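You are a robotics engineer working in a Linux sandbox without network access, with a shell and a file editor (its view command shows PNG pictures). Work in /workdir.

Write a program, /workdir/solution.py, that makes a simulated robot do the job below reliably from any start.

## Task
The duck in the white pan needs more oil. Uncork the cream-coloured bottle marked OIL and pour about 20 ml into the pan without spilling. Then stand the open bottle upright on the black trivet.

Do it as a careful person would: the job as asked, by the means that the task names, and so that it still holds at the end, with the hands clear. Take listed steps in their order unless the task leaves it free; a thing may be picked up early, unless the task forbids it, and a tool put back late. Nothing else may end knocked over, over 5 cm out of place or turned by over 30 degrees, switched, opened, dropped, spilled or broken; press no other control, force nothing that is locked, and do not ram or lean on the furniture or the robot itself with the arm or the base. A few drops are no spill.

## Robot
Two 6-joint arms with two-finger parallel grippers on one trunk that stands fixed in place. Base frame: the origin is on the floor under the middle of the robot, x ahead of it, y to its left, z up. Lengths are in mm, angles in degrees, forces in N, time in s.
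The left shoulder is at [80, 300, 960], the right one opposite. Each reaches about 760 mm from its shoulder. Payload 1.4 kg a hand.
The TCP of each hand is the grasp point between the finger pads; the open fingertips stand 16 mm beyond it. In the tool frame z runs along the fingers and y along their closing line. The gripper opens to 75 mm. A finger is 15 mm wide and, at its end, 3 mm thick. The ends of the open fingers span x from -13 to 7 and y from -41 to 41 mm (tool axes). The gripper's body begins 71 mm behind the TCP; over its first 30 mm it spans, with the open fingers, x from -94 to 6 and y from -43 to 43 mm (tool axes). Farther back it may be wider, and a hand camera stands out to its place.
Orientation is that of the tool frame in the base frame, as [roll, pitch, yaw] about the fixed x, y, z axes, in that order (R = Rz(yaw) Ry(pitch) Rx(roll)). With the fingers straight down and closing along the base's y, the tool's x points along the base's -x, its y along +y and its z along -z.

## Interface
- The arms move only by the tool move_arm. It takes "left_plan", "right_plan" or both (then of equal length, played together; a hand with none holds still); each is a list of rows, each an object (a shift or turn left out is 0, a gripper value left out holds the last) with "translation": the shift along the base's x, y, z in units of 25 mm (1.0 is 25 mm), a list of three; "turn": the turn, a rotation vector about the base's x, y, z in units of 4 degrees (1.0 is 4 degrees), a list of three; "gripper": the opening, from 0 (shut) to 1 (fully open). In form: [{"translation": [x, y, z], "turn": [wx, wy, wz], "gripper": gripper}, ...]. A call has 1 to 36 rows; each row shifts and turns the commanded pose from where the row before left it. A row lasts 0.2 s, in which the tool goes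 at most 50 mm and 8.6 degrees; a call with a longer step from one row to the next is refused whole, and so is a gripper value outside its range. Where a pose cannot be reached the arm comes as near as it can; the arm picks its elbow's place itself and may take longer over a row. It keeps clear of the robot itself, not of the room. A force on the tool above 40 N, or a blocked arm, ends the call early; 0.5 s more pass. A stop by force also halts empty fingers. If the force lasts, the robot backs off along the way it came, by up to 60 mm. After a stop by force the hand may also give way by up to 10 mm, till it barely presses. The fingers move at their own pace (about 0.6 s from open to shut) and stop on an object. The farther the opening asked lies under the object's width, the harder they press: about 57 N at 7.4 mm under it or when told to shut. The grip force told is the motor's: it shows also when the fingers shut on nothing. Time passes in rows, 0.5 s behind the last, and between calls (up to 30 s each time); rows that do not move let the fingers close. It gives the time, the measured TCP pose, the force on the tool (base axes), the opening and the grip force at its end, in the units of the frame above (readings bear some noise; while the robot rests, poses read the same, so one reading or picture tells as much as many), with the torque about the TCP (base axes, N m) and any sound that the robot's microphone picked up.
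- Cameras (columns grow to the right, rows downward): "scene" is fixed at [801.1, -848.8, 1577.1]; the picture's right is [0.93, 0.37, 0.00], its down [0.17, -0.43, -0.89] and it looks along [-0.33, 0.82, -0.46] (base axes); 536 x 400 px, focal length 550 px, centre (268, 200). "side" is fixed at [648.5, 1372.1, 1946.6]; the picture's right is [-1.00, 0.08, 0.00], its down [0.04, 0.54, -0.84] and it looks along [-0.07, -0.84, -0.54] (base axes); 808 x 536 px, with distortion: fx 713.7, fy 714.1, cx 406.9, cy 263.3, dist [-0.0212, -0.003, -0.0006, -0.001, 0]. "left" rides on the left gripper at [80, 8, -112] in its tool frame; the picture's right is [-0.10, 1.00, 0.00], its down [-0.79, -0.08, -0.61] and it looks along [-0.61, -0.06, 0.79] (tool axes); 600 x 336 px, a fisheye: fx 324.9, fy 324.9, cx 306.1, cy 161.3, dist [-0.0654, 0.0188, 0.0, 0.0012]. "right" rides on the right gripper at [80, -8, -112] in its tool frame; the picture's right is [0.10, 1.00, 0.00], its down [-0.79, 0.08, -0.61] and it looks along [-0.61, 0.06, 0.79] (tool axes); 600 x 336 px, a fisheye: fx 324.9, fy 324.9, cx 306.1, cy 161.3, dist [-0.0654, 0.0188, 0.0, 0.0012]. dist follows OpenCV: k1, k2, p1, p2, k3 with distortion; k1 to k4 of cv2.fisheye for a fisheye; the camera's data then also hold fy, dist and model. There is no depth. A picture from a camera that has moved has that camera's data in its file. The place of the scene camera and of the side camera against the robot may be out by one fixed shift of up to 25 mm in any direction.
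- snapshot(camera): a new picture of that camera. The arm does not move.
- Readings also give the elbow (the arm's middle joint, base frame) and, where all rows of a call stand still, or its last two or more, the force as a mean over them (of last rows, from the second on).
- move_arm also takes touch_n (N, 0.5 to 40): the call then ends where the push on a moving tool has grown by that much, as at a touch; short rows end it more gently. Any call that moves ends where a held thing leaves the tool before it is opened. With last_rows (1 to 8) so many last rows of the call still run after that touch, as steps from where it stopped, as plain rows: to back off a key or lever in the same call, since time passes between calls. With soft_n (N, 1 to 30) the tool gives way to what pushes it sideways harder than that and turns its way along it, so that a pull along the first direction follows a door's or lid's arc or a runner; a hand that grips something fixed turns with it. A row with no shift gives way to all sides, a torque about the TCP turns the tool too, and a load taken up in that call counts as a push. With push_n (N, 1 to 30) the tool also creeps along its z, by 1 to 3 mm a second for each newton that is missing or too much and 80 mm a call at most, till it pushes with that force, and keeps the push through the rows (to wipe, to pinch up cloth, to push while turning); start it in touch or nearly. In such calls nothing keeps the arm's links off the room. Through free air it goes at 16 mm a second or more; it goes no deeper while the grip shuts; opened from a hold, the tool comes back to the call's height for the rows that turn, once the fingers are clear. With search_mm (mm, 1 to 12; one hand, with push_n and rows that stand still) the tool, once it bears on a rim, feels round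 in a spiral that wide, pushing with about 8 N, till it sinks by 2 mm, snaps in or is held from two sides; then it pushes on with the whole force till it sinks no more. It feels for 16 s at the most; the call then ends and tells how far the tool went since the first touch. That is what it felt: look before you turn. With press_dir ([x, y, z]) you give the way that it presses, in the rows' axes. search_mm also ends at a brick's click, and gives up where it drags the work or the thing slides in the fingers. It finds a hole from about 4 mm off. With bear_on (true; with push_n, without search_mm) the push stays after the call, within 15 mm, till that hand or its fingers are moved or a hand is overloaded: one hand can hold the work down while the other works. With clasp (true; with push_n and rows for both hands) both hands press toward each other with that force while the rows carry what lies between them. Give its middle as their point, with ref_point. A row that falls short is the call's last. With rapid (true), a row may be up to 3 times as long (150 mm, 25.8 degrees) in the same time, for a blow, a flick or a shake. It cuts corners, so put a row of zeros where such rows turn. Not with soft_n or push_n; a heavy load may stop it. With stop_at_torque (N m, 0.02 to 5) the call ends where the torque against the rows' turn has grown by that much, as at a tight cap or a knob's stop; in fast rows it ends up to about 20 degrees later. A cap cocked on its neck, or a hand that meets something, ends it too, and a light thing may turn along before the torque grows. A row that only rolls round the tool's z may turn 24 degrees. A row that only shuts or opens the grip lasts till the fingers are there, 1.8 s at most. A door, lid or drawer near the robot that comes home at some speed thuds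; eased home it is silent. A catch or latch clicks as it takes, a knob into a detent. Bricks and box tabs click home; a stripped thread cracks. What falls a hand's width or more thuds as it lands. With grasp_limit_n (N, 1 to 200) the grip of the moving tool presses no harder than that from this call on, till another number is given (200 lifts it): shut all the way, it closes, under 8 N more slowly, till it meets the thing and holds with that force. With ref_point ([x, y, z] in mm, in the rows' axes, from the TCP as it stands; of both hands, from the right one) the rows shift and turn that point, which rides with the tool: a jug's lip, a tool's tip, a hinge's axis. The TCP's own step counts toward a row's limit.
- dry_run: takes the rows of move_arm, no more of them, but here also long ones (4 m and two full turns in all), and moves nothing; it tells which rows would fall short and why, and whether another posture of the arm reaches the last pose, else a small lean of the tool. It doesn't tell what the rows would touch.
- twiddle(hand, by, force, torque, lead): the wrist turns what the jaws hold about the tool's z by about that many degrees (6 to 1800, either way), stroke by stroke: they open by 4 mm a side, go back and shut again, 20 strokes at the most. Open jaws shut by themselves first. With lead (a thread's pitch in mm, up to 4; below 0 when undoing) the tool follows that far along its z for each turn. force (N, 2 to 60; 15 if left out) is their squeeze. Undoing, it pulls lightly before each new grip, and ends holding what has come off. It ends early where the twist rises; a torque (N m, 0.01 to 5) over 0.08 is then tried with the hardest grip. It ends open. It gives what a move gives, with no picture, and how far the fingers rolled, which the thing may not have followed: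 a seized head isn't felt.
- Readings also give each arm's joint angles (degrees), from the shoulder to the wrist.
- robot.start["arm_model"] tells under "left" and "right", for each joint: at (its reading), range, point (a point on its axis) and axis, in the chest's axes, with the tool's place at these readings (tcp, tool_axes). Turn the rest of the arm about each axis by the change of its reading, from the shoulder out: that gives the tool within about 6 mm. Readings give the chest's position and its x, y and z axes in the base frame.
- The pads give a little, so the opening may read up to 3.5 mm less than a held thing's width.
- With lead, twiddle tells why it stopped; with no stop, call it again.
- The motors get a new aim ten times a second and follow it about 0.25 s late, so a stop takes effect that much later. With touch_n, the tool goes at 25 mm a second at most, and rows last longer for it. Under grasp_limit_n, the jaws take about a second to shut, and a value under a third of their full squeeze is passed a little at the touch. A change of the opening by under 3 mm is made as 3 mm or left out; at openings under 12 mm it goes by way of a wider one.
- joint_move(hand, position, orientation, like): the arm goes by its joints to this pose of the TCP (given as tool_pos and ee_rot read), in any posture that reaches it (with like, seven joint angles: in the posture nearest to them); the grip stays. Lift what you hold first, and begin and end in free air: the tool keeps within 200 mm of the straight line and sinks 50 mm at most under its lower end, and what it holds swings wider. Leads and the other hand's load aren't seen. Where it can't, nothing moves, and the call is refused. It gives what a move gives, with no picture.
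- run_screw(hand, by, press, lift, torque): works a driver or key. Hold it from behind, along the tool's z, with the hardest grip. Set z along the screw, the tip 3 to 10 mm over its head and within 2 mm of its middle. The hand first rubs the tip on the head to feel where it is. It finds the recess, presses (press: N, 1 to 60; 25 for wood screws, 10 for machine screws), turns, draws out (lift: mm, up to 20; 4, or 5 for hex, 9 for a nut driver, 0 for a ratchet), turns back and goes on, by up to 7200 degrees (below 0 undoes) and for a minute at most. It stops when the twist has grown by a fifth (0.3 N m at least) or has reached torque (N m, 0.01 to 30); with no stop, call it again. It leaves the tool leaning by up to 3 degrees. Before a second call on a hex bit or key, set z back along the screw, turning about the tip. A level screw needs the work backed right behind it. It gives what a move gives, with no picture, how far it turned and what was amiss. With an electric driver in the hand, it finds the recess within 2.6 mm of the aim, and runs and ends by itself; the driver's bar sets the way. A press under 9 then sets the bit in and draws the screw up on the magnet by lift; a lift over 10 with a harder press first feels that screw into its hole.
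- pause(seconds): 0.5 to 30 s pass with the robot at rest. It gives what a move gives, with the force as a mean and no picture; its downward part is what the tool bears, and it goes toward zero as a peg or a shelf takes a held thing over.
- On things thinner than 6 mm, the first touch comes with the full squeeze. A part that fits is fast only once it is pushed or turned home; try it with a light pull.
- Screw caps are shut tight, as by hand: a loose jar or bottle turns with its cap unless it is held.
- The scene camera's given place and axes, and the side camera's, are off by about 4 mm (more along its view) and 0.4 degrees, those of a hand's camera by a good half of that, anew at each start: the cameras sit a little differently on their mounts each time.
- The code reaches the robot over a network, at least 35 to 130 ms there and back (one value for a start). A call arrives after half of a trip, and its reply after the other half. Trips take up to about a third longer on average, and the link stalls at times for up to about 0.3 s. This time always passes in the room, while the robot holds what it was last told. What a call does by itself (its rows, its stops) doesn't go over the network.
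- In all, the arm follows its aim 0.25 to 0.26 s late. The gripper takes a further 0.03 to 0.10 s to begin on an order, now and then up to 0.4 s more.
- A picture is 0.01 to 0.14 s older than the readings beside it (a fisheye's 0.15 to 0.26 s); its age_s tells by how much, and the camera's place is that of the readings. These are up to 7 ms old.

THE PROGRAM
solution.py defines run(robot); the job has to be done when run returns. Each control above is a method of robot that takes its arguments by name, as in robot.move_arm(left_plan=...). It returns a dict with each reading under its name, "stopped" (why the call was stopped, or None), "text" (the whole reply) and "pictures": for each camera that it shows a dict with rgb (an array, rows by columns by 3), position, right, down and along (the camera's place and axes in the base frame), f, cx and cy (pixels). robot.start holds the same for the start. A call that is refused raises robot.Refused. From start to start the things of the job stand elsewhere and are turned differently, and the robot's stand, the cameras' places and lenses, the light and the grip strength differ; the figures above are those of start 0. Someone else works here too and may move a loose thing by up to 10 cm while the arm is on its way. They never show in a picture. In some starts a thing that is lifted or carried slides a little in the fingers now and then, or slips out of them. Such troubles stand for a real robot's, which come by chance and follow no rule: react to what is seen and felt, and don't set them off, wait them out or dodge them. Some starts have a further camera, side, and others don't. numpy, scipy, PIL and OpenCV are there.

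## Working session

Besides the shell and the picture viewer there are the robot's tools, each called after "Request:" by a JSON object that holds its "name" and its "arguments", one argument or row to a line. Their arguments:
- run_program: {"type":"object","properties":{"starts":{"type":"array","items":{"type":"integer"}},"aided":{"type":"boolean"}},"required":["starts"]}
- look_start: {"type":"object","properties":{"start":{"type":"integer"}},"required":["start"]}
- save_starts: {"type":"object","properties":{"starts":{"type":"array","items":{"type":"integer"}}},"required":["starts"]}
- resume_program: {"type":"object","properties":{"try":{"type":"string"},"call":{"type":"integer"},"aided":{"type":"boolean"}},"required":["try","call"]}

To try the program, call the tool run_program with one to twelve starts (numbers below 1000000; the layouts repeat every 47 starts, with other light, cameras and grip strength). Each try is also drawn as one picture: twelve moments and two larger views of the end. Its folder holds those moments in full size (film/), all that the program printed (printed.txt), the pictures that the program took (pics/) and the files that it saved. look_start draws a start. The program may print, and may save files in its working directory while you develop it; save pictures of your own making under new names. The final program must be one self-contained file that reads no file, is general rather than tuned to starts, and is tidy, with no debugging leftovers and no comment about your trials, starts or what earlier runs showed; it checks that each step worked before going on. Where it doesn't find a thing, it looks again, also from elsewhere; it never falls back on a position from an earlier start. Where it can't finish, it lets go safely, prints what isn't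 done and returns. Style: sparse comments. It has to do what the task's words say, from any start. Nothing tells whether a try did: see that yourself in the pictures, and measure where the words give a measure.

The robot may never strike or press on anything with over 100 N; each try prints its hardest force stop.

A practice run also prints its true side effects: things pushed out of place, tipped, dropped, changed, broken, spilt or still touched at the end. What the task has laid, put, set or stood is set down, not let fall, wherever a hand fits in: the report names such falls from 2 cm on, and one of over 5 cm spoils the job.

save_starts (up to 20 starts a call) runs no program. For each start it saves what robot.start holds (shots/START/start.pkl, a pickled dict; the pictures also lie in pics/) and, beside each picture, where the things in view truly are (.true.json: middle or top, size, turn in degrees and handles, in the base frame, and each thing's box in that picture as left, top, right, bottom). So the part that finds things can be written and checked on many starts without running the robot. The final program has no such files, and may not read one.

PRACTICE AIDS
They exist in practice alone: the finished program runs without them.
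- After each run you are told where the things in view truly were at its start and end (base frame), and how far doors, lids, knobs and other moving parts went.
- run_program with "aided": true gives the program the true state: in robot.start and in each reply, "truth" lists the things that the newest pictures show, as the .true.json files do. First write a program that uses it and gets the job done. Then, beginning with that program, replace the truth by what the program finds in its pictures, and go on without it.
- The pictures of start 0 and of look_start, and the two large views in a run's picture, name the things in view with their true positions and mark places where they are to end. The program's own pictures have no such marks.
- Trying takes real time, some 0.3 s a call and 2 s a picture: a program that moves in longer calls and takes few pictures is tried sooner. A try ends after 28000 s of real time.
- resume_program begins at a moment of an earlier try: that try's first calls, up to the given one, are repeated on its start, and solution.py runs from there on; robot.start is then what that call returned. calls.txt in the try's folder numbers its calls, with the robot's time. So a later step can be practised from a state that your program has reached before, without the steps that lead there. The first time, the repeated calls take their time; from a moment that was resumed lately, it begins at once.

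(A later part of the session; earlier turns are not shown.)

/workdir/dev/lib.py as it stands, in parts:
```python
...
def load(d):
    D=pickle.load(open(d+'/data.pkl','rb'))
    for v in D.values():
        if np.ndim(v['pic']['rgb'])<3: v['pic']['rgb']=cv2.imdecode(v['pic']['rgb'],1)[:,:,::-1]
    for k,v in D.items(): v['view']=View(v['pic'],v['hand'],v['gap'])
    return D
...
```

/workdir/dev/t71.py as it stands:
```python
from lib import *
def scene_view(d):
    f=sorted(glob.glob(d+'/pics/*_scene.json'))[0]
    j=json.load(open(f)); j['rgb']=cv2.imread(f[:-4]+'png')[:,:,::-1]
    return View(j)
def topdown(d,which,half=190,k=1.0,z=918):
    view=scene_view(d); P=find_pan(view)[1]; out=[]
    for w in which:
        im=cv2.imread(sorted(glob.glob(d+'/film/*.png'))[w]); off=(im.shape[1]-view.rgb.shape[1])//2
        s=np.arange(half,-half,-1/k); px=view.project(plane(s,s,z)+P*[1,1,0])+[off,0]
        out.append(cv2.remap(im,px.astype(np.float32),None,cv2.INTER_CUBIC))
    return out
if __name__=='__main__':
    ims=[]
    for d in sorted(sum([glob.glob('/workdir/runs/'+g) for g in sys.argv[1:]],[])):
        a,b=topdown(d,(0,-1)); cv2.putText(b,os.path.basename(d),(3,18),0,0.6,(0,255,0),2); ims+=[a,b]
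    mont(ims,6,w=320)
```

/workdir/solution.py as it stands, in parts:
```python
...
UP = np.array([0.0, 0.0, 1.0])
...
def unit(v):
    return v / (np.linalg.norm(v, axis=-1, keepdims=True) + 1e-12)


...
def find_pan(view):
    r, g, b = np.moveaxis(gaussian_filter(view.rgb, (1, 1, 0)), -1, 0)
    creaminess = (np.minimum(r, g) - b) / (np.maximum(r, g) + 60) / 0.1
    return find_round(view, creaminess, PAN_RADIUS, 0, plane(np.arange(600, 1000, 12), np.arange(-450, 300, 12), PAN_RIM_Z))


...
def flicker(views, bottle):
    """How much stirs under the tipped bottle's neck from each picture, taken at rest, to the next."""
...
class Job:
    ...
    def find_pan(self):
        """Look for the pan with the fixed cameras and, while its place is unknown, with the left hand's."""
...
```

View /workdir/dev/v.png

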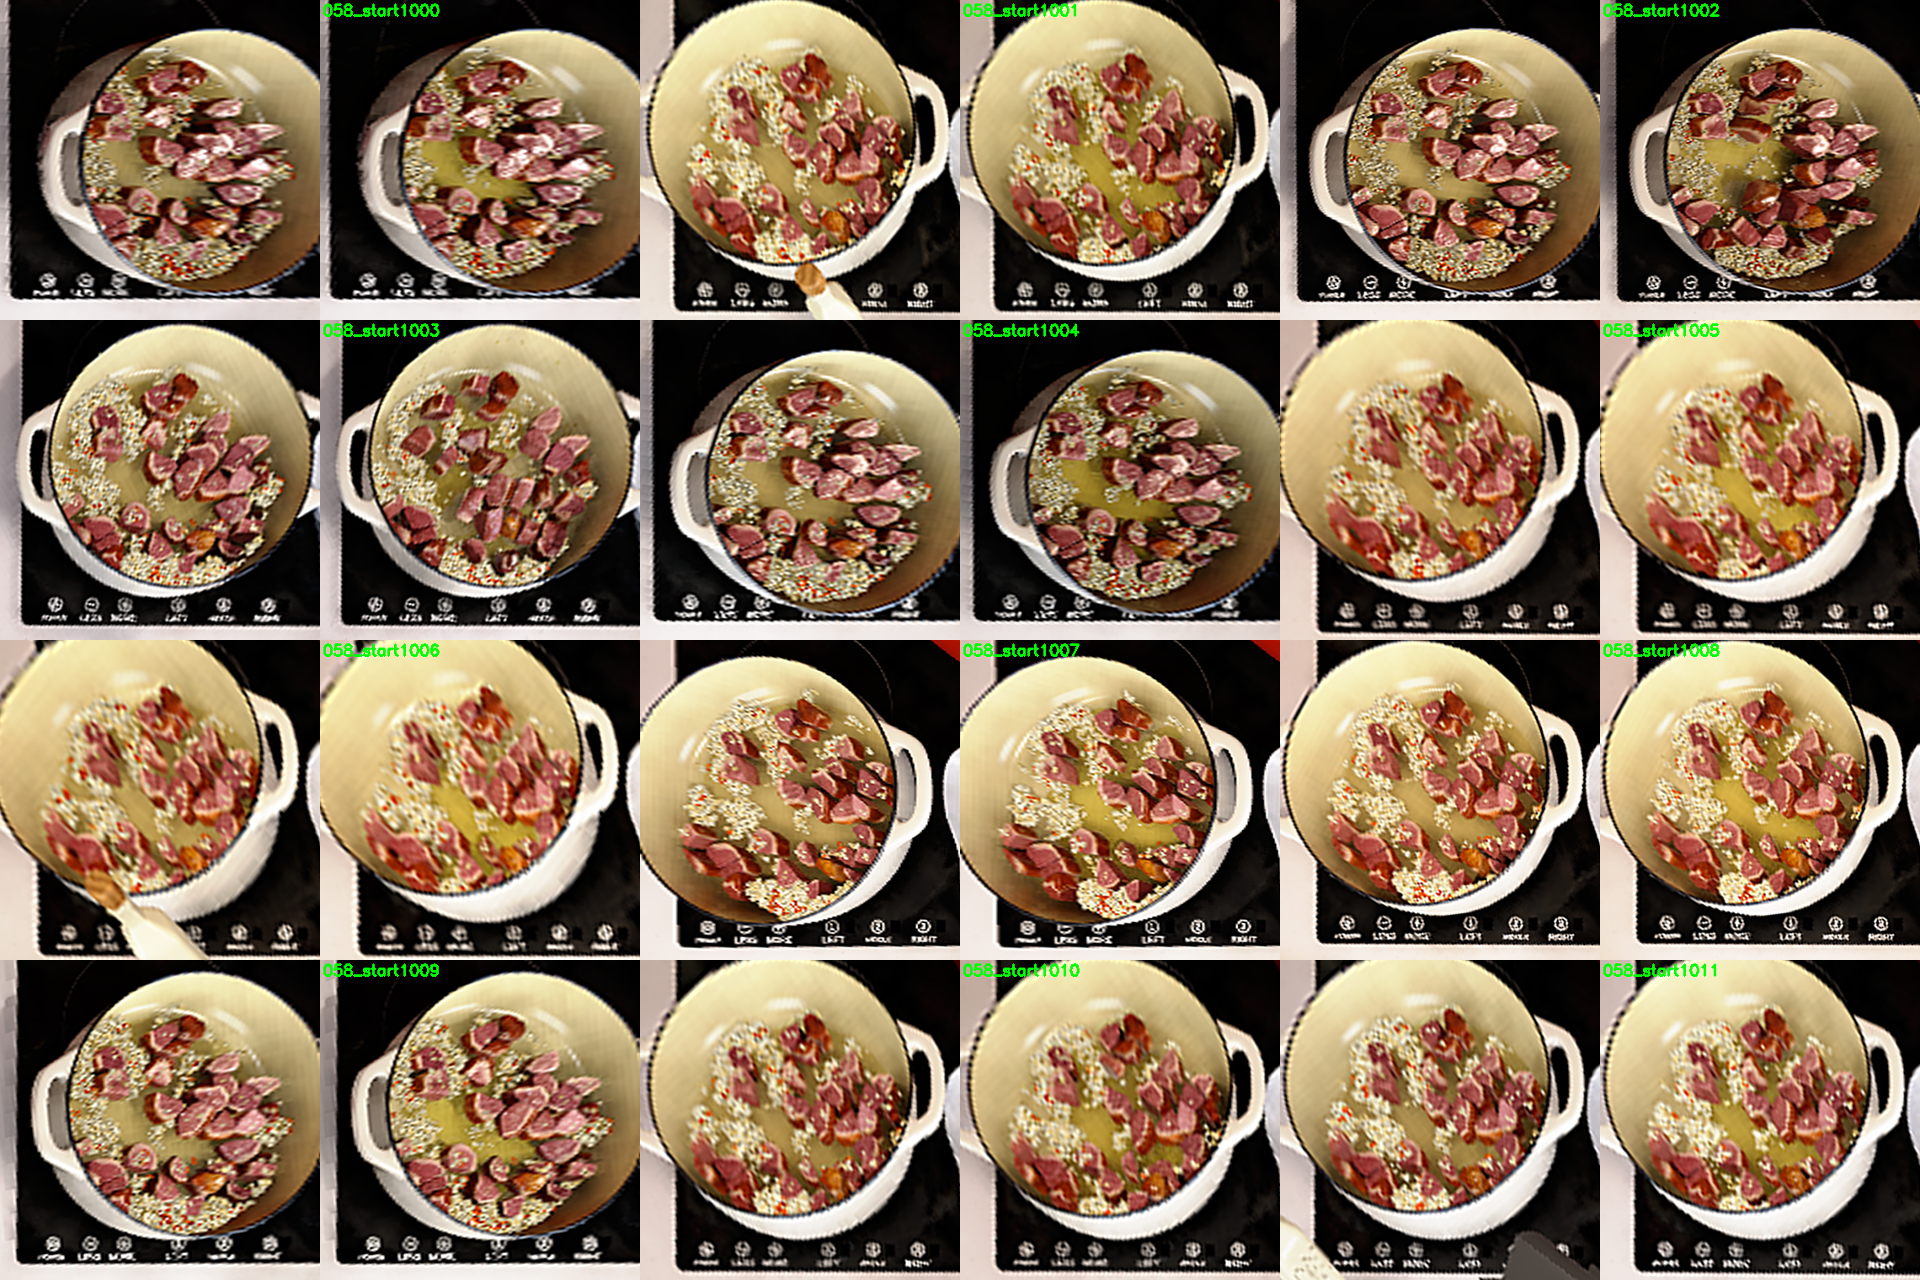

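```bash
cd /workdir/dev && cat > t72.py <<'EOF'
from lib import *
import re
from t71 import topdown
for p,s in sorted(pickle.load(open('ducks.pkl','rb')),key=lambda x:x[0][0]): print(p[:3].round(),end=' ')
print()
for d in sorted(glob.glob('/workdir/runs/0[45]*')):
    if not os.path.exists(d+'/log.txt'): continue
    L=open(d+'/log.txt').read()
    fl=re.findall(r'([\d.]+)\s+flicker.*tilt ([\d.]+) .*true \[(.*?)\] (\d+)',L)
    pan=re.findall(r'see find_pan.*true \[(.*?)\]',L)
    if not fl or not pan or 'def dump' in open(d+'/solution.py').read(): continue
    pan=np.array(eval(pan[0]))*[1,1,0]
    D=pickle.load(open(d+'/data.pkl','rb')); v=[v for v in D.values() if 'bottle' in v][-1]
    ax=v['bottle'][1][:,2]; t=np.radians(float(fl[-1][3])); ax=unit(ax*[1,1,0])*np.sin(t)+UP*np.cos(t)
    lip=np.array(eval(fl[-1][2]))+76*ax-pan
    a,b=[cv2.GaussianBlur(x.astype(np.float32),(0,0),2) for x in topdown(d,(0,-1),half=110)]
    f=lambda x:(np.log(x[...,2]+10)-np.log(x[...,1]+10)); ch=np.mean(np.abs(f(a)-f(b)-np.median(f(a)-f(b)))>0.15)
    print(os.path.basename(d),'pan',pan[:2],'lip',lip.round(),'gap',v['gap'],'tilt',fl[-1][3],'changed %.3f'%ch,'***' if ch>0.03 else '')
EOF
python t72.py
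```

```text
[-105.  -26.  921.] [-102.   64.  924.] [-90. -80. 921.] [-85.   3. 919.] [-80. -44. 923.] [-79.  66. 920.] [-72. 103. 924.] [-66. -98. 924.] [-66. -60. 920.] [-64.  76. 920.] [-61. -13. 918.] [ -50. -108.  921.] [-42. -84. 922.] [-10. -89. 925.] [ -9. -60. 918.] [ -5. -32. 922.] [   4. -114.  924.] [ 12.   1. 918.] [ 18. -45. 924.] [ 22. -90. 919.] [  33. -105.  924.] [ 36. -58. 923.] [ 63. -62. 922.] 
041_start10 pan [770. -60.] lip [-40. -38. 999.] gap 42.6 tilt 92 changed 0.075 ***
041_start15 pan [ 820. -210.] lip [ -64.   -4. 1032.] gap 42.7 tilt 89 changed 0.057 ***
041_start19 pan [770. -10.] lip [ -63.  -62. 1028.] gap 48.6 tilt 97 changed 0.565 ***
041_start20 pan [ 770. -160.] lip [ -67.  -24. 1028.] gap 48.3 tilt 91 changed 0.342 ***
042_start10 pan [770. -60.] lip [-47. -39. 995.] gap 42.6 tilt 90 changed 0.366 ***
042_start19 pan [770. -10.] lip [ -55.  -62. 1022.] gap 48.6 tilt 89 changed 0.448 ***
042_start20 pan [ 770. -160.] lip [ -73.  -20. 1040.] gap 48.5 tilt 92 changed 0.427 ***
042_start22 pan [ 770. -110.] lip [ -51.  -26. 1038.] gap 42.7 tilt 87 changed 0.060 ***
046_start10 pan [770. -60.] lip [-33.  33. 998.] gap 42.6 tilt 92 changed 0.407 ***
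046_start20 pan [ 770. -160.] lip [ -20.   23. 1033.] gap 48.5 tilt 92 changed 0.051 ***
046_start25 pan [770. -10.] lip [ -47.   22. 1008.] gap 42.6 tilt 90 changed 0.205 ***
046_start31 pan [ 820. -210.] lip [ -39.   32. 1008.] gap 48.6 tilt 92 changed 0.087 ***
046_start4 pan [770.  40.] lip [ -67.    5. 1027.] gap 48.4 tilt 91 changed 0.082 ***
046_start8 pan [770.  40.] lip [-71.  17. 997.] gap 48.5 tilt 92 changed 0.044 ***
047_start23 pan [ 770. -110.] lip [-206.   -4. 1041.] gap 48.4 tilt 92 changed 0.136 ***
047_start24 pan [ 770. -160.] lip [-210.   47. 1045.] gap 48.3 tilt 92 changed 0.001 
047_start26 pan [770. -60.] lip [-194.  -60. 1039.] gap 48.4 tilt 90 changed 0.007 
047_start27 pan [770. -60.] lip [-211.  -51. 1038.] gap 42.7 tilt 91 changed 0.010 
047_start28 pan [770. -10.] lip [-203. -102. 1044.] gap 42.8 tilt 93 changed 0.018 
047_start29 pan [770. -10.] lip [-206. -103. 1039.] gap 48.6 tilt 92 changed 0.001 
047_start30 pan [ 770. -160.] lip [-214.   45. 1043.] gap 42.6 tilt 90 changed 0.000 
047_start32 pan [ 770. -160.] lip [-187.   43. 1038.] gap 48.6 tilt 92 changed 0.019 
050_start47 pan [770. -60.] lip [ -96.   20. 1047.] gap 42.4 tilt 90 changed 0.420 ***
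050_start48 pan [ 770. -110.] lip [ -40.   88. 1025.] gap 48.4 tilt 90 changed 0.120 ***
050_start49 pan [770. -60.] lip [ -96.   18. 1046.] gap 48.7 tilt 91 changed 0.130 ***
050_start51 pan [770.  40.] lip [ -95.   22. 1037.] gap 48.6 tilt 88 changed 0.298 ***
050_start54 pan [ 820. -210.] lip [-105.   18. 1056.] gap 42.7 tilt 91 changed 0.069 ***
050_start58 pan [ 770. -160.] lip [ -19.   87. 1024.] gap 48.3 tilt 90 changed 0.419 ***
050_start60 pan [ 770. -160.] lip [ -27.   86. 1029.] gap 48.6 tilt 89 changed 0.047 ***
050_start61 pan [ 770. -160.] lip [ -17.   92. 1033.] gap 42.5 tilt 87 changed 0.132 ***
050_start64 pan [ 770. -160.] lip [ -21.   83. 1034.] gap 42.7 tilt 88 changed 0.145 ***
050_start68 pan [ 770. -110.] lip [ -40.   79. 1030.] gap 42.5 tilt 92 changed 0.410 ***
050_start75 pan [770. -10.] lip [ -94.   31. 1019.] gap 42.7 tilt 104 changed 0.567 ***
050_start82 pan [770. -60.] lip [ -98.   23. 1042.] gap 42.9 tilt 87 changed 0.067 ***
051_start100 pan [770. -60.] lip [ -26.   -5. 1022.] gap 48.4 tilt 89 changed 0.042 ***
051_start101 pan [ 820. -210.] lip [ -44.  -14. 1037.] gap 42.8 tilt 88 changed 0.038 ***
051_start104 pan [770. -60.] lip [ -30.   -6. 1027.] gap 42.7 tilt 90 changed 0.046 ***
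051_start105 pan [ 770. -160.] lip [ -27.  -15. 1041.] gap 42.6 tilt 92 changed 0.071 ***
051_start106 pan [770. -60.] lip [ -26.  -22. 1042.] gap 48.6 tilt 87 changed 0.429 ***
051_start110 pan [770. -60.] lip [ -23.  -15. 1043.] gap 48.4 tilt 86 changed 0.055 ***
051_start94 pan [770. -60.] lip [ -33.  -11. 1038.] gap 42.8 tilt 88 changed 0.182 ***
051_start95 pan [ 770. -110.] lip [ -31.   -9. 1031.] gap 48.5 tilt 92 changed 0.401 ***
051_start96 pan [770. -60.] lip [ -32.  -21. 1040.] gap 48.6 tilt 90 changed 0.459 ***
051_start97 pan [770. -60.] lip [ -30.  -12. 1025.] gap 42.7 tilt 90 changed 0.032 ***
051_start98 pan [770.  40.] lip [ -61.  -26. 1032.] gap 48.5 tilt 91 changed 0.445 ***
051_start99 pan [770. -60.] lip [ -21.  -29. 1049.] gap 42.6 tilt 86 changed 0.038 ***
052_start141 pan [770. -60.] lip [-220.  -73. 1047.] gap 42.8 tilt 86 changed 0.016 
052_start142 pan [ 770. -110.] lip [-211.  -27. 1042.] gap 48.6 tilt 89 changed 0.050 ***
052_start143 pan [770. -60.] lip [-204.  -77. 1052.] gap 48.5 tilt 82 changed 0.040 ***
052_start144 pan [770. -60.] lip [-209.  -82. 1040.] gap 42.6 tilt 90 changed 0.039 ***
052_start146 pan [770. -60.] lip [-200.  -71. 1048.] gap 42.7 tilt 89 changed 0.035 ***
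052_start147 pan [770. -60.] lip [-199.  -79. 1045.] gap 48.4 tilt 89 changed 0.042 ***
052_start151 pan [770. -60.] lip [-193.  -75. 1035.] gap 42.6 tilt 92 changed 0.199 ***
052_start152 pan [ 770. -160.] lip [-211.   22. 1032.] gap 42.6 tilt 105 changed 0.000 
052_start153 pan [770. -60.] lip [-208.  -73. 1045.] gap 48.6 tilt 88 changed 0.038 ***
053_start188 pan [770. -60.] lip [ -38.   -9. 1043.] gap 42.8 tilt 89 changed 0.053 ***
053_start189 pan [ 770. -110.] lip [ -33.   -6. 1042.] gap 48.6 tilt 94 changed 0.147 ***
053_start192 pan [770.  40.] lip [ -63.  -19. 1025.] gap 48.7 tilt 93 changed 0.083 ***
053_start193 pan [770. -60.] lip [ -29.  -33. 1050.] gap 48.6 tilt 94 changed 0.067 ***
053_start195 pan [ 820. -210.] lip [ -51.   -7. 1026.] gap 42.8 tilt 93 changed 0.406 ***
053_start197 pan [ 820. -210.] lip [ -39.   -5. 1029.] gap 48.4 tilt 94 changed 0.054 ***
053_start199 pan [ 770. -160.] lip [ -28.   -6. 1042.] gap 42.7 tilt 91 changed 0.043 ***
053_start204 pan [770. -60.] lip [ -25.  -10. 1035.] gap 48.5 tilt 91 changed 0.431 ***
053_start207 pan [770. -10.] lip [ -48.  -18. 1033.] gap 48.5 tilt 92 changed 0.049 ***
053_start210 pan [ 770. -110.] lip [ -23.   -3. 1038.] gap 42.7 tilt 91 changed 0.054 ***
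053_start223 pan [770. -60.] lip [ -41.   -2. 1031.] gap 42.9 tilt 91 changed 0.060 ***
053_start225 pan [770. -60.] lip [ -26.    3. 1015.] gap 42.6 tilt 93 changed 0.052 ***
```

Request:
{"name": "run_program", "arguments": {
  "starts": [1012,1013,39,40,41,42,43,44,45,46]
}}

```text
start 1012: the program ran to its end; ended at 193 s after 386 calls; force stops 0; side effects: none; picture: runs/059_start1012/film.png
truly, at the start (base frame, mm): oil bottle middle [422.0, -93.0, 976.0], turned 178.0 degrees; shallow casserole pan middle [770.0, -10.0, 934.0], turned -90.0 degrees; trivet top [409.0, 249.0, 918.0], turned -106.0 degrees; trivet middle [409.0, 249.0, 909.0], turned -106.0 degrees; hob power key middle [624.0, 110.0, 905.0], slid to -0.0 (shut 0.0, open 2.0); cork stopper middle [422.0, -93.0, 1055.0], turned 178.0 degrees; minus key middle [624.0, 65.0, 905.0], slid to -0.0 (shut 0.0, open 2.0); slotted turner middle [758.0, 317.0, 916.0], turned -2.0 degrees; plus key middle [624.0, 25.0, 905.0], slid to -0.0 (shut 0.0, open 2.0); top drawer unit drawer middle [640.0, 450.0, 777.0], slid to 0.0 (shut 0.0, open 635.0)
truly, at the end (base frame, mm): oil bottle middle [415.0, 240.0, 994.0], turned -123.0 degrees; shallow casserole pan middle [770.0, -10.0, 934.0], turned -90.0 degrees; trivet top [409.0, 249.0, 918.0], turned -107.0 degrees; trivet middle [409.0, 249.0, 909.0], turned -107.0 degrees; cork stopper middle [439.0, 451.0, 913.0], turned 23.0 degrees; hob power key middle [624.0, 110.0, 905.0], slid to -0.0 (shut 0.0, open 2.0); minus key middle [624.0, 65.0, 905.0], slid to -0.0 (shut 0.0, open 2.0); plus key middle [624.0, 25.0, 905.0], slid to -0.0 (shut 0.0, open 2.0); duck piece middle [698.0, 93.0, 924.0], turned -88.0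 degrees; duck piece middle [686.0, 43.0, 924.0], turned -133.0 degrees; left zone key middle [624.0, -40.0, 905.0], slid to -0.0 (shut 0.0, open 2.0); duck piece middle [702.0, 56.0, 920.0], turned -69.0 degrees; duck piece middle [714.0, 77.0, 920.0], turned -75.0 degrees; duck piece middle [687.0, 4.0, 918.0], turned 177.0 degrees; duck piece middle [729.0, 102.0, 925.0], turned -90.0 degrees; duck piece middle [684.0, -28.0, 921.0], turned -85.0 degrees
truly, parts that move: hob power key slides from 0 (shut) to 2 (open) mm: -0 at the start, -0 to -0 on the way, -0 at the end; minus key slides from 0 (shut) to 2 (open) mm: -0 at the start, -0 to -0 on the way, -0 at the end; plus key slides from 0 (shut) to 2 (open) mm: -0 at the start, -0 to -0 on the way, -0 at the end; top drawer unit drawer slides from 0 (shut) to 635 (open) mm: 0 at the start, 0 to 0 on the way, 0 at the end; right zone key slides from 0 (shut) to 2 (open) mm: -0 at the start, -0 to -0 on the way, -0 at the end; middle zone key slides from 0 (shut) to 2 (open) mm: -0 at the start, -0 to -0 on the way, -0 at the end; left zone key slides from 0 (shut) to 2 (open) mm: -0 at the start, -0 to -0 on the way, -0 at the end

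start 1013: the program ran to its end; ended at 189 s after 284 calls; force stops 0; side effects: none; picture: runs/059_start1013/film.png
truly, at the start (base frame, mm): oil bottle middle [416.0, -114.0, 976.0], turned -34.0 degrees; shallow casserole pan middle [770.0, -60.0, 934.0], turned -90.0 degrees; trivet top [461.0, 170.0, 918.0], turned 85.0 degrees; trivet middle [461.0, 170.0, 909.0], turned 85.0 degrees; cork stopper middle [416.0, -114.0, 1055.0], turned -34.0 degrees; hob power key middle [624.0, 60.0, 905.0], slid to -0.0 (shut 0.0, open 2.0); top drawer unit drawer middle [640.0, 400.0, 777.0], slid to 0.0 (shut 0.0, open 635.0); slotted turner middle [758.0, 267.0, 916.0], turned -2.0 degrees; steel mixing bowl middle [715.0, 450.0, 950.0], turned -90.0 degrees; minus key middle [624.0, 15.0, 905.0], slid to -0.0 (shut 0.0, open 2.0)
truly, at the end (base frame, mm): oil bottle middle [469.0, 164.0, 994.0], turned -41.0 degrees; shallow casserole pan middle [770.0, -60.0, 934.0], turned -90.0 degrees; trivet top [461.0, 170.0, 918.0], turned 85.0 degrees; trivet middle [461.0, 170.0, 909.0], turned 85.0 degrees; cork stopper middle [480.0, 373.0, 913.0], turned 97.0 degrees; hob power key middle [624.0, 60.0, 905.0], slid to -0.0 (shut 0.0, open 2.0); minus key middle [624.0, 15.0, 905.0], slid to -0.0 (shut 0.0, open 2.0); plus key middle [624.0, -25.0, 905.0], slid to -0.0 (shut 0.0, open 2.0); duck piece middle [668.0, 4.0, 924.0], turned -90.0 degrees; duck piece middle [698.0, 43.0, 924.0], turned -91.0 degrees; left zone key middle [624.0, -90.0, 905.0], slid to -0.0 (shut 0.0, open 2.0); duck piece middle [691.0, 6.0, 920.0], turned -90.0 degrees; duck piece middle [706.0, 16.0, 920.0], turned -90.0 degrees; duck piece middle [685.0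, -57.0, 919.0], turned -90.0 degrees; duck piece middle [665.0, -86.0, 921.0], turned -90.0 degrees; duck piece middle [729.0, 52.0, 925.0], turned -90.0 degrees
truly, parts that move: hob power key slides from 0 (shut) to 2 (open) mm: -0 at the start, -0 to -0 on the way, -0 at the end; top drawer unit drawer slides from 0 (shut) to 635 (open) mm: 0 at the start, 0 to 0 on the way, 0 at the end; minus key slides from 0 (shut) to 2 (open) mm: -0 at the start, -0 to -0 on the way, -0 at the end; right zone key slides from 0 (shut) to 2 (open) mm: -0 at the start, -0 to -0 on the way, -0 at the end; middle zone key slides from 0 (shut) to 2 (open) mm: -0 at the start, -0 to -0 on the way, -0 at the end; left zone key slides from 0 (shut) to 2 (open) mm: -0 at the start, -0 to -0 on the way, -0 at the end; plus key slides from 0 (shut) to 2 (open) mm: -0 at the start, -0 to -0 on the way, -0 at the end

start 39: the program ran to its end; ended at 246 s after 320 calls; force stops 0; side effects: none; picture: runs/059_start39/film.png
truly, at the start (base frame, mm): oil bottle middle [507.0, -112.0, 976.0], turned 134.0 degrees; shallow casserole pan middle [770.0, -60.0, 934.0], turned -90.0 degrees; trivet top [469.0, 82.0, 918.0], turned 85.0 degrees; trivet middle [469.0, 82.0, 909.0], turned 85.0 degrees; hob power key middle [624.0, 60.0, 905.0], slid to -0.0 (shut 0.0, open 2.0); top drawer unit drawer middle [640.0, 400.0, 777.0], slid to 0.0 (shut 0.0, open 635.0); cork stopper middle [507.0, -112.0, 1055.0], turned 134.0 degrees; slotted turner middle [758.0, 267.0, 916.0], turned -2.0 degrees; steel mixing bowl middle [715.0, 450.0, 950.0], turned -90.0 degrees; minus key middle [624.0, 15.0, 905.0], slid to -0.0 (shut 0.0, open 2.0)
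truly, at the end (base frame, mm): oil bottle middle [485.0, 63.0, 994.0], turned 131.0 degrees; shallow casserole pan middle [770.0, -60.0, 934.0], turned -90.0 degrees; trivet top [469.0, 82.0, 918.0], turned 85.0 degrees; trivet middle [469.0, 82.0, 909.0], turned 85.0 degrees; cork stopper middle [490.0, 281.0, 913.0], turned -91.0 degrees; minus key middle [624.0, 15.0, 905.0], slid to -0.0 (shut 0.0, open 2.0); plus key middle [624.0, -25.0, 905.0], slid to -0.0 (shut 0.0, open 2.0); hob power key middle [624.0, 60.0, 905.0], slid to -0.0 (shut 0.0, open 2.0); left zone key middle [624.0, -90.0, 905.0], slid to -0.0 (shut 0.0, open 2.0); middle zone key middle [624.0, -145.0, 905.0], slid to -0.0 (shut 0.0, open 2.0); duck piece middle [666.0, -86.0, 921.0], turned -117.0 degrees; duck piece middle [684.0, -2.0, 923.0], turned -166.0 degrees; duck piece middle [687.0, -103.0, 923.0], turned -76.0 degrees; right zone key middle [624.0, -200.0, 905.0], slid to -0.0 (shut 0.0, open 2.0); duck piece middle [680.0, -140.0, 921.0], turned -90.0 degrees; duck piece middle [713.0, 16.0, 917.0], turned 104.0 degrees
truly, parts that move: hob power key slides from 0 (shut) to 2 (open) mm: -0 at the start, -0 to -0 on the way, -0 at the end; top drawer unit drawer slides from 0 (shut) to 635 (open) mm: 0 at the start, 0 to 0 on the way, 0 at the end; minus key slides from 0 (shut) to 2 (open) mm: -0 at the start, -0 to -0 on the way, -0 at the end; middle zone key slides from 0 (shut) to 2 (open) mm: -0 at the start, -0 to -0 on the way, -0 at the end; right zone key slides from 0 (shut) to 2 (open) mm: -0 at the start, -0 to -0 on the way, -0 at the end; left zone key slides from 0 (shut) to 2 (open) mm: -0 at the start, -0 to -0 on the way, -0 at the end; plus key slides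 from 0 (shut) to 2 (open) mm: -0 at the start, -0 to -0 on the way, -0 at the end

start 40: the program ran to its end; ended at 169 s after 245 calls; force stops 0; side effects: none; picture: runs/059_start40/film.png
truly, at the start (base frame, mm): oil bottle middle [426.0, -53.0, 976.0], turned -26.0 degrees; shallow casserole pan middle [770.0, -10.0, 934.0], turned -90.0 degrees; trivet top [404.0, 234.0, 918.0], turned -9.0 degrees; trivet middle [404.0, 234.0, 909.0], turned -9.0 degrees; cork stopper middle [426.0, -53.0, 1055.0], turned -26.0 degrees; hob power key middle [624.0, 110.0, 905.0], slid to -0.0 (shut 0.0, open 2.0); minus key middle [624.0, 65.0, 905.0], slid to -0.0 (shut 0.0, open 2.0); slotted turner middle [758.0, 317.0, 916.0], turned -2.0 degrees; plus key middle [624.0, 25.0, 905.0], slid to -0.0 (shut 0.0, open 2.0); top drawer unit drawer middle [640.0, 450.0, 777.0], slid to 0.0 (shut 0.0, open 635.0)
truly, at the end (base frame, mm): oil bottle middle [409.0, 238.0, 994.0], turned -33.0 degrees; shallow casserole pan middle [770.0, -10.0, 934.0], turned -90.0 degrees; trivet top [404.0, 234.0, 918.0], turned -9.0 degrees; trivet middle [404.0, 234.0, 909.0], turned -9.0 degrees; cork stopper middle [440.0, 441.0, 912.0], turned 128.0 degrees; hob power key middle [624.0, 110.0, 905.0], slid to -0.0 (shut 0.0, open 2.0); minus key middle [624.0, 65.0, 905.0], slid to -0.0 (shut 0.0, open 2.0); plus key middle [624.0, 25.0, 905.0], slid to -0.0 (shut 0.0, open 2.0); duck piece middle [668.0, 54.0, 924.0], turned -90.0 degrees; duck piece middle [698.0, 93.0, 924.0], turned -90.0 degrees; duck piece middle [690.0, 56.0, 920.0], turned -92.0 degrees; duck piece middle [706.0, 66.0, 920.0], turned -90.0 degrees; duck piece middle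 [685.0, -7.0, 919.0], turned -90.0 degrees; duck piece middle [665.0, -36.0, 921.0], turned -90.0 degrees; duck piece middle [729.0, 102.0, 925.0], turned -90.0 degrees
truly, parts that move: hob power key slides from 0 (shut) to 2 (open) mm: -0 at the start, -0 to -0 on the way, -0 at the end; minus key slides from 0 (shut) to 2 (open) mm: -0 at the start, -0 to -0 on the way, -0 at the end; plus key slides from 0 (shut) to 2 (open) mm: -0 at the start, -0 to -0 on the way, -0 at the end; top drawer unit drawer slides from 0 (shut) to 635 (open) mm: 0 at the start, 0 to 0 on the way, 0 at the end; right zone key slides from 0 (shut) to 2 (open) mm: -0 at the start, -0 to -0 on the way, -0 at the end; middle zone key slides from 0 (shut) to 2 (open) mm: -0 at the start, -0 to -0 on the way, -0 at the end; left zone key slides from 0 (shut) to 2 (open) mm: -0 at the start, -0 to -0 on the way, -0 at the end

start 41: the program ran to its end; ended at 206 s after 321 calls; force stops 0; side effects: none; picture: runs/059_start41/film.png
truly, at the start (base frame, mm): oil bottle middle [495.0, -110.0, 976.0], turned 134.0 degrees; shallow casserole pan middle [770.0, -160.0, 934.0], turned -90.0 degrees; trivet top [432.0, 129.0, 918.0], turned -164.0 degrees; trivet middle [432.0, 129.0, 909.0], turned -164.0 degrees; steel mixing bowl middle [715.0, 350.0, 950.0], turned -90.0 degrees; top drawer unit drawer middle [640.0, 300.0, 777.0], slid to 0.0 (shut 0.0, open 635.0); cork stopper middle [495.0, -110.0, 1055.0], turned 134.0 degrees; right zone key middle [624.0, -300.0, 905.0], slid to -0.0 (shut 0.0, open 2.0)
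truly, at the end (base frame, mm): oil bottle middle [445.0, 134.0, 994.0], turned 139.0 degrees; shallow casserole pan middle [770.0, -160.0, 934.0], turned -90.0 degrees; trivet top [432.0, 129.0, 918.0], turned -164.0 degrees; trivet middle [432.0, 129.0, 909.0], turned -164.0 degrees; cork stopper middle [472.0, 345.0, 911.0], turned -82.0 degrees; hob power key middle [624.0, -40.0, 905.0], slid to -0.0 (shut 0.0, open 2.0); minus key middle [624.0, -85.0, 905.0], slid to -0.0 (shut 0.0, open 2.0); plus key middle [624.0, -125.0, 905.0], slid to -0.0 (shut 0.0, open 2.0); duck piece middle [668.0, -96.0, 924.0], turned -90.0 degrees; duck piece middle [698.0, -57.0, 924.0], turned -91.0 degrees; duck piece middle [691.0, -94.0, 920.0], turned -90.0 degrees; duck piece middle [706.0, -84.0, 920.0], turned -90.0 degrees; slotted turner middle [758.0, 167.0, 916.0], turned -2.0 degrees; left zone key middle [624.0, -190.0, 905.0], slid to -0.0 (shut 0.0, open 2.0); duck piece middle [729.0, -48.0, 925.0], turned -90.0 degrees; duck piece middle [685.0, -157.0, 919.0], turned -90.0 degrees
truly, parts that move: top drawer unit drawer slides from 0 (shut) to 635 (open) mm: 0 at the start, 0 to 0 on the way, 0 at the end; right zone key slides from 0 (shut) to 2 (open) mm: -0 at the start, -0 to -0 on the way, -0 at the end; left zone key slides from 0 (shut) to 2 (open) mm: -0 at the start, -0 to -0 on the way, -0 at the end; plus key slides from 0 (shut) to 2 (open) mm: -0 at the start, -0 to -0 on the way, -0 at the end; middle zone key slides from 0 (shut) to 2 (open) mm: -0 at the start, -0 to -0 on the way, -0 at the end; minus key slides from 0 (shut) to 2 (open) mm: -0 at the start, -0 to -0 on the way, -0 at the end; hob power key slides from 0 (shut) to 2 (open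) mm: -0 at the start, -0 to -0 on the way, -0 at the end

start 42: the program ran to its end; ended at 164 s after 283 calls; force stops 0; side effects: none; picture: runs/059_start42/film.png
truly, at the start (base frame, mm): oil bottle middle [477.0, -104.0, 976.0], turned -32.0 degrees; shallow casserole pan middle [770.0, -60.0, 934.0], turned -90.0 degrees; trivet top [440.0, 187.0, 918.0], turned 89.0 degrees; trivet middle [440.0, 187.0, 909.0], turned 89.0 degrees; hob power key middle [624.0, 60.0, 905.0], slid to -0.0 (shut 0.0, open 2.0); cork stopper middle [477.0, -104.0, 1055.0], turned -32.0 degrees; top drawer unit drawer middle [640.0, 400.0, 777.0], slid to 0.0 (shut 0.0, open 635.0); slotted turner middle [758.0, 267.0, 916.0], turned -2.0 degrees; steel mixing bowl middle [715.0, 450.0, 950.0], turned -90.0 degrees
truly, at the end (base frame, mm): oil bottle middle [432.0, 199.0, 994.0], turned -37.0 degrees; shallow casserole pan middle [770.0, -60.0, 934.0], turned -90.0 degrees; trivet top [440.0, 187.0, 918.0], turned 89.0 degrees; trivet middle [440.0, 187.0, 909.0], turned 89.0 degrees; cork stopper middle [463.0, 394.0, 913.0], turned 99.0 degrees; hob power key middle [624.0, 60.0, 905.0], slid to -0.0 (shut 0.0, open 2.0); minus key middle [624.0, 15.0, 905.0], slid to -0.0 (shut 0.0, open 2.0); plus key middle [624.0, -25.0, 905.0], slid to -0.0 (shut 0.0, open 2.0); duck piece middle [697.0, 43.0, 924.0], turned -88.0 degrees; duck piece middle [701.0, -5.0, 925.0], turned -147.0 degrees; duck piece middle [722.0, 17.0, 923.0], turned -40.0 degrees; duck piece middle [693.0, -53.0, 931.0], turned 101.0 degrees; duck piece middle [670.0, -83.0, 923.0], turned -161.0 degrees; duck piece middle [743.0, 46.0, 920.0], turned -50.0 degrees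; duck piece middle [730.0, -7.0, 920.0], turned -175.0 degrees; slotted turner middle [758.0, 267.0, 916.0], turned -2.0 degrees
truly, parts that move: hob power key slides from 0 (shut) to 2 (open) mm: -0 at the start, -0 to -0 on the way, -0 at the end; top drawer unit drawer slides from 0 (shut) to 635 (open) mm: 0 at the start, 0 to 0 on the way, 0 at the end; middle zone key slides from 0 (shut) to 2 (open) mm: -0 at the start, -0 to -0 on the way, -0 at the end; right zone key slides from 0 (shut) to 2 (open) mm: -0 at the start, -0 to -0 on the way, -0 at the end; left zone key slides from 0 (shut) to 2 (open) mm: -0 at the start, -0 to -0 on the way, -0 at the end; plus key slides from 0 (shut) to 2 (open) mm: -0 at the start, -0 to -0 on the way, -0 at the end; minus key slides from 0 (shut) to 2 (open) mm: -0 at the start, -0 to -0 on the way, -0 at the end

start 43: the program ran to its end; ended at 210 s after 306 calls; force stops 0; side effects: none; picture: runs/059_start43/film.png
truly, at the start (base frame, mm): oil bottle middle [442.0, -184.0, 976.0], turned -162.0 degrees; shallow casserole pan middle [770.0, -60.0, 934.0], turned -90.0 degrees; trivet top [438.0, 134.0, 918.0], turned 41.0 degrees; trivet middle [438.0, 134.0, 909.0], turned 41.0 degrees; cork stopper middle [442.0, -184.0, 1055.0], turned -162.0 degrees; hob power key middle [624.0, 60.0, 905.0], slid to -0.0 (shut 0.0, open 2.0); top drawer unit drawer middle [640.0, 400.0, 777.0], slid to 0.0 (shut 0.0, open 635.0); slotted turner middle [758.0, 267.0, 916.0], turned -2.0 degrees; steel mixing bowl middle [715.0, 450.0, 950.0], turned -90.0 degrees; minus key middle [624.0, 15.0, 905.0], slid to -0.0 (shut 0.0, open 2.0)
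truly, at the end (base frame, mm): oil bottle middle [445.0, 133.0, 994.0], turned -131.0 degrees; shallow casserole pan middle [770.0, -60.0, 934.0], turned -90.0 degrees; trivet top [438.0, 134.0, 918.0], turned 40.0 degrees; trivet middle [438.0, 134.0, 909.0], turned 40.0 degrees; cork stopper middle [468.0, 339.0, 913.0], turned 4.0 degrees; hob power key middle [624.0, 60.0, 905.0], slid to -0.0 (shut 0.0, open 2.0); minus key middle [624.0, 15.0, 905.0], slid to -0.0 (shut 0.0, open 2.0); plus key middle [624.0, -25.0, 905.0], slid to -0.0 (shut 0.0, open 2.0); duck piece middle [667.0, 2.0, 924.0], turned -109.0 degrees; left zone key middle [624.0, -90.0, 905.0], slid to -0.0 (shut 0.0, open 2.0); duck piece middle [698.0, 43.0, 924.0], turned -92.0 degrees; duck piece middle [693.0, -3.0, 920.0], turned -117.0 degrees; duck piece middle [657.0, -109.0, 930.0], turned 103.0 degrees; middle zone key middle [624.0, -145.0, 905.0], slid to -0.0 (shut 0.0, open 2.0); duck piece middle [677.0, -87.0, 922.0], turned 166.0 degrees; duck piece middle [713.0, 25.0, 920.0], turned -87.0 degrees
truly, parts that move: hob power key slides from 0 (shut) to 2 (open) mm: -0 at the start, -0 to -0 on the way, -0 at the end; top drawer unit drawer slides from 0 (shut) to 635 (open) mm: 0 at the start, 0 to 0 on the way, 0 at the end; minus key slides from 0 (shut) to 2 (open) mm: -0 at the start, -0 to -0 on the way, -0 at the end; right zone key slides from 0 (shut) to 2 (open) mm: -0 at the start, -0 to -0 on the way, -0 at the end; middle zone key slides from 0 (shut) to 2 (open) mm: -0 at the start, -0 to -0 on the way, -0 at the end; left zone key slides from 0 (shut) to 2 (open) mm: -0 at the start, -0 to -0 on the way, -0 at the end; plus key slides from 0 (shut) to 2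 (open) mm: -0 at the start, -0 to -0 on the way, -0 at the end

start 44: the program ran to its end; ended at 247 s after 323 calls; force stops 0; side effects: oil/cap on the floor; picture: runs/059_start44/film.png
truly, at the start (base frame, mm): oil bottle middle [485.0, -102.0, 976.0], turned 115.0 degrees; shallow casserole pan middle [770.0, 40.0, 934.0], turned -90.0 degrees; trivet top [480.0, 192.0, 918.0], turned 63.0 degrees; trivet middle [480.0, 192.0, 909.0], turned 63.0 degrees; duck piece middle [668.0, 104.0, 924.0], turned -90.0 degrees; duck piece middle [698.0, 143.0, 924.0], turned -90.0 degrees; slotted turner middle [758.0, 367.0, 916.0], turned -2.0 degrees; cork stopper middle [485.0, -102.0, 1055.0], turned 115.0 degrees; duck piece middle [691.0, 106.0, 920.0], turned -90.0 degrees
truly, at the end (base frame, mm): oil bottle middle [472.0, 206.0, 994.0], turned 141.0 degrees; shallow casserole pan middle [770.0, 40.0, 934.0], turned -90.0 degrees; trivet top [480.0, 192.0, 918.0], turned 63.0 degrees; trivet middle [480.0, 192.0, 909.0], turned 63.0 degrees; hob power key middle [624.0, 160.0, 905.0], slid to -0.0 (shut 0.0, open 2.0); minus key middle [624.0, 115.0, 905.0], slid to -0.0 (shut 0.0, open 2.0); plus key middle [624.0, 75.0, 905.0], slid to -0.0 (shut 0.0, open 2.0); duck piece middle [668.0, 104.0, 924.0], turned -90.0 degrees; left zone key middle [624.0, 10.0, 905.0], slid to -0.0 (shut 0.0, open 2.0); duck piece middle [691.0, 106.0, 920.0], turned -90.0 degrees; duck piece middle [698.0, 143.0, 924.0], turned -91.0 degrees; duck piece middle [665.0, 14.0, 921.0], turned -90.0 degrees; duck piece middle [685.0, 44.0, 919.0], turned -90.0 degrees; duck piece middle [706.0, 116.0, 920.0], turned -90.0 degrees; middle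 zone key middle [624.0, -45.0, 905.0], slid to -0.0 (shut 0.0, open 2.0); duck piece middle [729.0, 152.0, 925.0], turned -90.0 degrees
truly, parts that move: right zone key slides from 0 (shut) to 2 (open) mm: -0 at the start, -0 to -0 on the way, -0 at the end; middle zone key slides from 0 (shut) to 2 (open) mm: -0 at the start, -0 to -0 on the way, -0 at the end; left zone key slides from 0 (shut) to 2 (open) mm: -0 at the start, -0 to -0 on the way, -0 at the end; plus key slides from 0 (shut) to 2 (open) mm: -0 at the start, -0 to -0 on the way, -0 at the end; hob power key slides from 0 (shut) to 2 (open) mm: -0 at the start, -0 to -0 on the way, -0 at the end; minus key slides from 0 (shut) to 2 (open) mm: -0 at the start, -0 to -0 on the way, -0 at the end; top pan drawer unit pan drawer slides from 0 (shut) to 635 (open) mm: 0 at the start, 0 to 0 on the way, 0 at the end; top drawer unit drawer slides from 0 (shut) to 635 (open) mm: 0 at the start, 0 to 0 on the way, 0 at the end
The cork has slipped out of the hand.

start 45: the program ran to its end; ended at 252 s after 364 calls; force stops 0; side effects: none; picture: runs/059_start45/film.png
truly, at the start (base frame, mm): oil bottle middle [549.0, -188.0, 976.0], turned 3.0 degrees; shallow casserole pan middle [770.0, -110.0, 934.0], turned -90.0 degrees; trivet top [448.0, 117.0, 918.0], turned 67.0 degrees; trivet middle [448.0, 117.0, 909.0], turned 67.0 degrees; cork stopper middle [549.0, -188.0, 1055.0], turned 3.0 degrees; top drawer unit drawer middle [640.0, 350.0, 777.0], slid to 0.0 (shut 0.0, open 635.0); steel mixing bowl middle [715.0, 400.0, 950.0], turned -90.0 degrees; slotted turner middle [758.0, 217.0, 916.0], turned -2.0 degrees; hob power key middle [624.0, 10.0, 905.0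], slid to -0.0 (shut 0.0, open 2.0)
truly, at the end (base frame, mm): oil bottle middle [456.0, 108.0, 994.0], turned 45.0 degrees; shallow casserole pan middle [770.0, -110.0, 934.0], turned -90.0 degrees; trivet top [448.0, 117.0, 918.0], turned 67.0 degrees; trivet middle [448.0, 117.0, 909.0], turned 67.0 degrees; cork stopper middle [466.0, 318.0, 913.0], turned -177.0 degrees; hob power key middle [624.0, 10.0, 905.0], slid to -0.0 (shut 0.0, open 2.0); minus key middle [624.0, -35.0, 905.0], slid to -0.0 (shut 0.0, open 2.0); plus key middle [624.0, -75.0, 905.0], slid to -0.0 (shut 0.0, open 2.0); left zone key middle [624.0, -140.0, 905.0], slid to -0.0 (shut 0.0, open 2.0); duck piece middle [698.0, -7.0, 924.0], turned -91.0 degrees; duck piece middle [687.0, -58.0, 924.0], turned -126.0 degrees; duck piece middle [706.0, -52.0, 922.0], turned -76.0 degrees; duck piece middle [698.0, -108.0, 929.0], turned -1.0 degrees; duck piece middle [718.0, -32.0, 921.0], turned -89.0 degrees; duck piece middle [729.0, 2.0, 925.0], turned -90.0 degrees; middle zone key middle [624.0, -195.0, 905.0], slid to -0.0 (shut 0.0, open 2.0)
truly, parts that move: top drawer unit drawer slides from 0 (shut) to 635 (open) mm: 0 at the start, 0 to 0 on the way, 0 at the end; hob power key slides from 0 (shut) to 2 (open) mm: -0 at the start, -0 to -0 on the way, -0 at the end; middle zone key slides from 0 (shut) to 2 (open) mm: -0 at the start, -0 to -0 on the way, -0 at the end; right zone key slides from 0 (shut) to 2 (open) mm: -0 at the start, -0 to -0 on the way, -0 at the end; left zone key slides from 0 (shut) to 2 (open) mm: -0 at the start, -0 to -0 on the way, -0 at the end; plus key slides from 0 (shut) to 2 (open) mm: -0 at the start, -0 to -0 on the way, -0 at the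 end; minus key slides from 0 (shut) to 2 (open) mm: -0 at the start, -0 to -0 on the way, -0 at the end

start 46: the program ran to its end; ended at 170 s after 280 calls; force stops 0; side effects: none; picture: runs/059_start46/film.png
truly, at the start (base frame, mm): oil bottle middle [427.0, -117.0, 976.0], turned -130.0 degrees; shallow casserole pan middle [770.0, -10.0, 934.0], turned -90.0 degrees; trivet top [443.0, 105.0, 918.0], turned 157.0 degrees; trivet middle [443.0, 105.0, 909.0], turned 157.0 degrees; hob power key middle [624.0, 110.0, 905.0], slid to -0.0 (shut 0.0, open 2.0); cork stopper middle [427.0, -117.0, 1055.0], turned -130.0 degrees; minus key middle [624.0, 65.0, 905.0], slid to -0.0 (shut 0.0, open 2.0); slotted turner middle [758.0, 317.0, 916.0], turned -2.0 degrees; plus key middle [624.0, 25.0, 905.0], slid to -0.0 (shut 0.0, open 2.0); top drawer unit drawer middle [640.0, 450.0, 777.0], slid to 0.0 (shut 0.0, open 635.0)
truly, at the end (base frame, mm): oil bottle middle [425.0, 110.0, 994.0], turned -132.0 degrees; shallow casserole pan middle [770.0, -10.0, 934.0], turned -90.0 degrees; trivet top [443.0, 105.0, 918.0], turned 157.0 degrees; trivet middle [443.0, 105.0, 909.0], turned 157.0 degrees; cork stopper middle [452.0, 297.0, 913.0], turned -1.0 degrees; plus key middle [624.0, 25.0, 905.0], slid to -0.0 (shut 0.0, open 2.0); minus key middle [624.0, 65.0, 905.0], slid to -0.0 (shut 0.0, open 2.0); hob power key middle [624.0, 110.0, 905.0], slid to -0.0 (shut 0.0, open 2.0); left zone key middle [624.0, -40.0, 905.0], slid to -0.0 (shut 0.0, open 2.0); duck piece middle [668.0, 54.0, 924.0], turned -90.0 degrees; middle zone key middle [624.0, -95.0, 905.0], slid to -0.0 (shut 0.0, open 2.0); duck piece middle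 [665.0, -36.0, 921.0], turned -90.0 degrees; duck piece middle [685.0, -7.0, 919.0], turned -90.0 degrees; duck piece middle [691.0, 56.0, 920.0], turned -90.0 degrees; right zone key middle [624.0, -150.0, 905.0], slid to -0.0 (shut 0.0, open 2.0); duck piece middle [698.0, 93.0, 924.0], turned -90.0 degrees
truly, parts that move: hob power key slides from 0 (shut) to 2 (open) mm: -0 at the start, -0 to -0 on the way, -0 at the end; minus key slides from 0 (shut) to 2 (open) mm: -0 at the start, -0 to -0 on the way, -0 at the end; plus key slides from 0 (shut) to 2 (open) mm: -0 at the start, -0 to -0 on the way, -0 at the end; top drawer unit drawer slides from 0 (shut) to 635 (open) mm: 0 at the start, 0 to 0 on the way, 0 at the end; right zone key slides from 0 (shut) to 2 (open) mm: -0 at the start, -0 to -0 on the way, -0 at the end; middle zone key slides from 0 (shut) to 2 (open) mm: -0 at the start, -0 to -0 on the way, -0 at the end; left zone key slides from 0 (shut) to 2 (open) mm: -0 at the start, -0 to -0 on the way, -0 at the end
```

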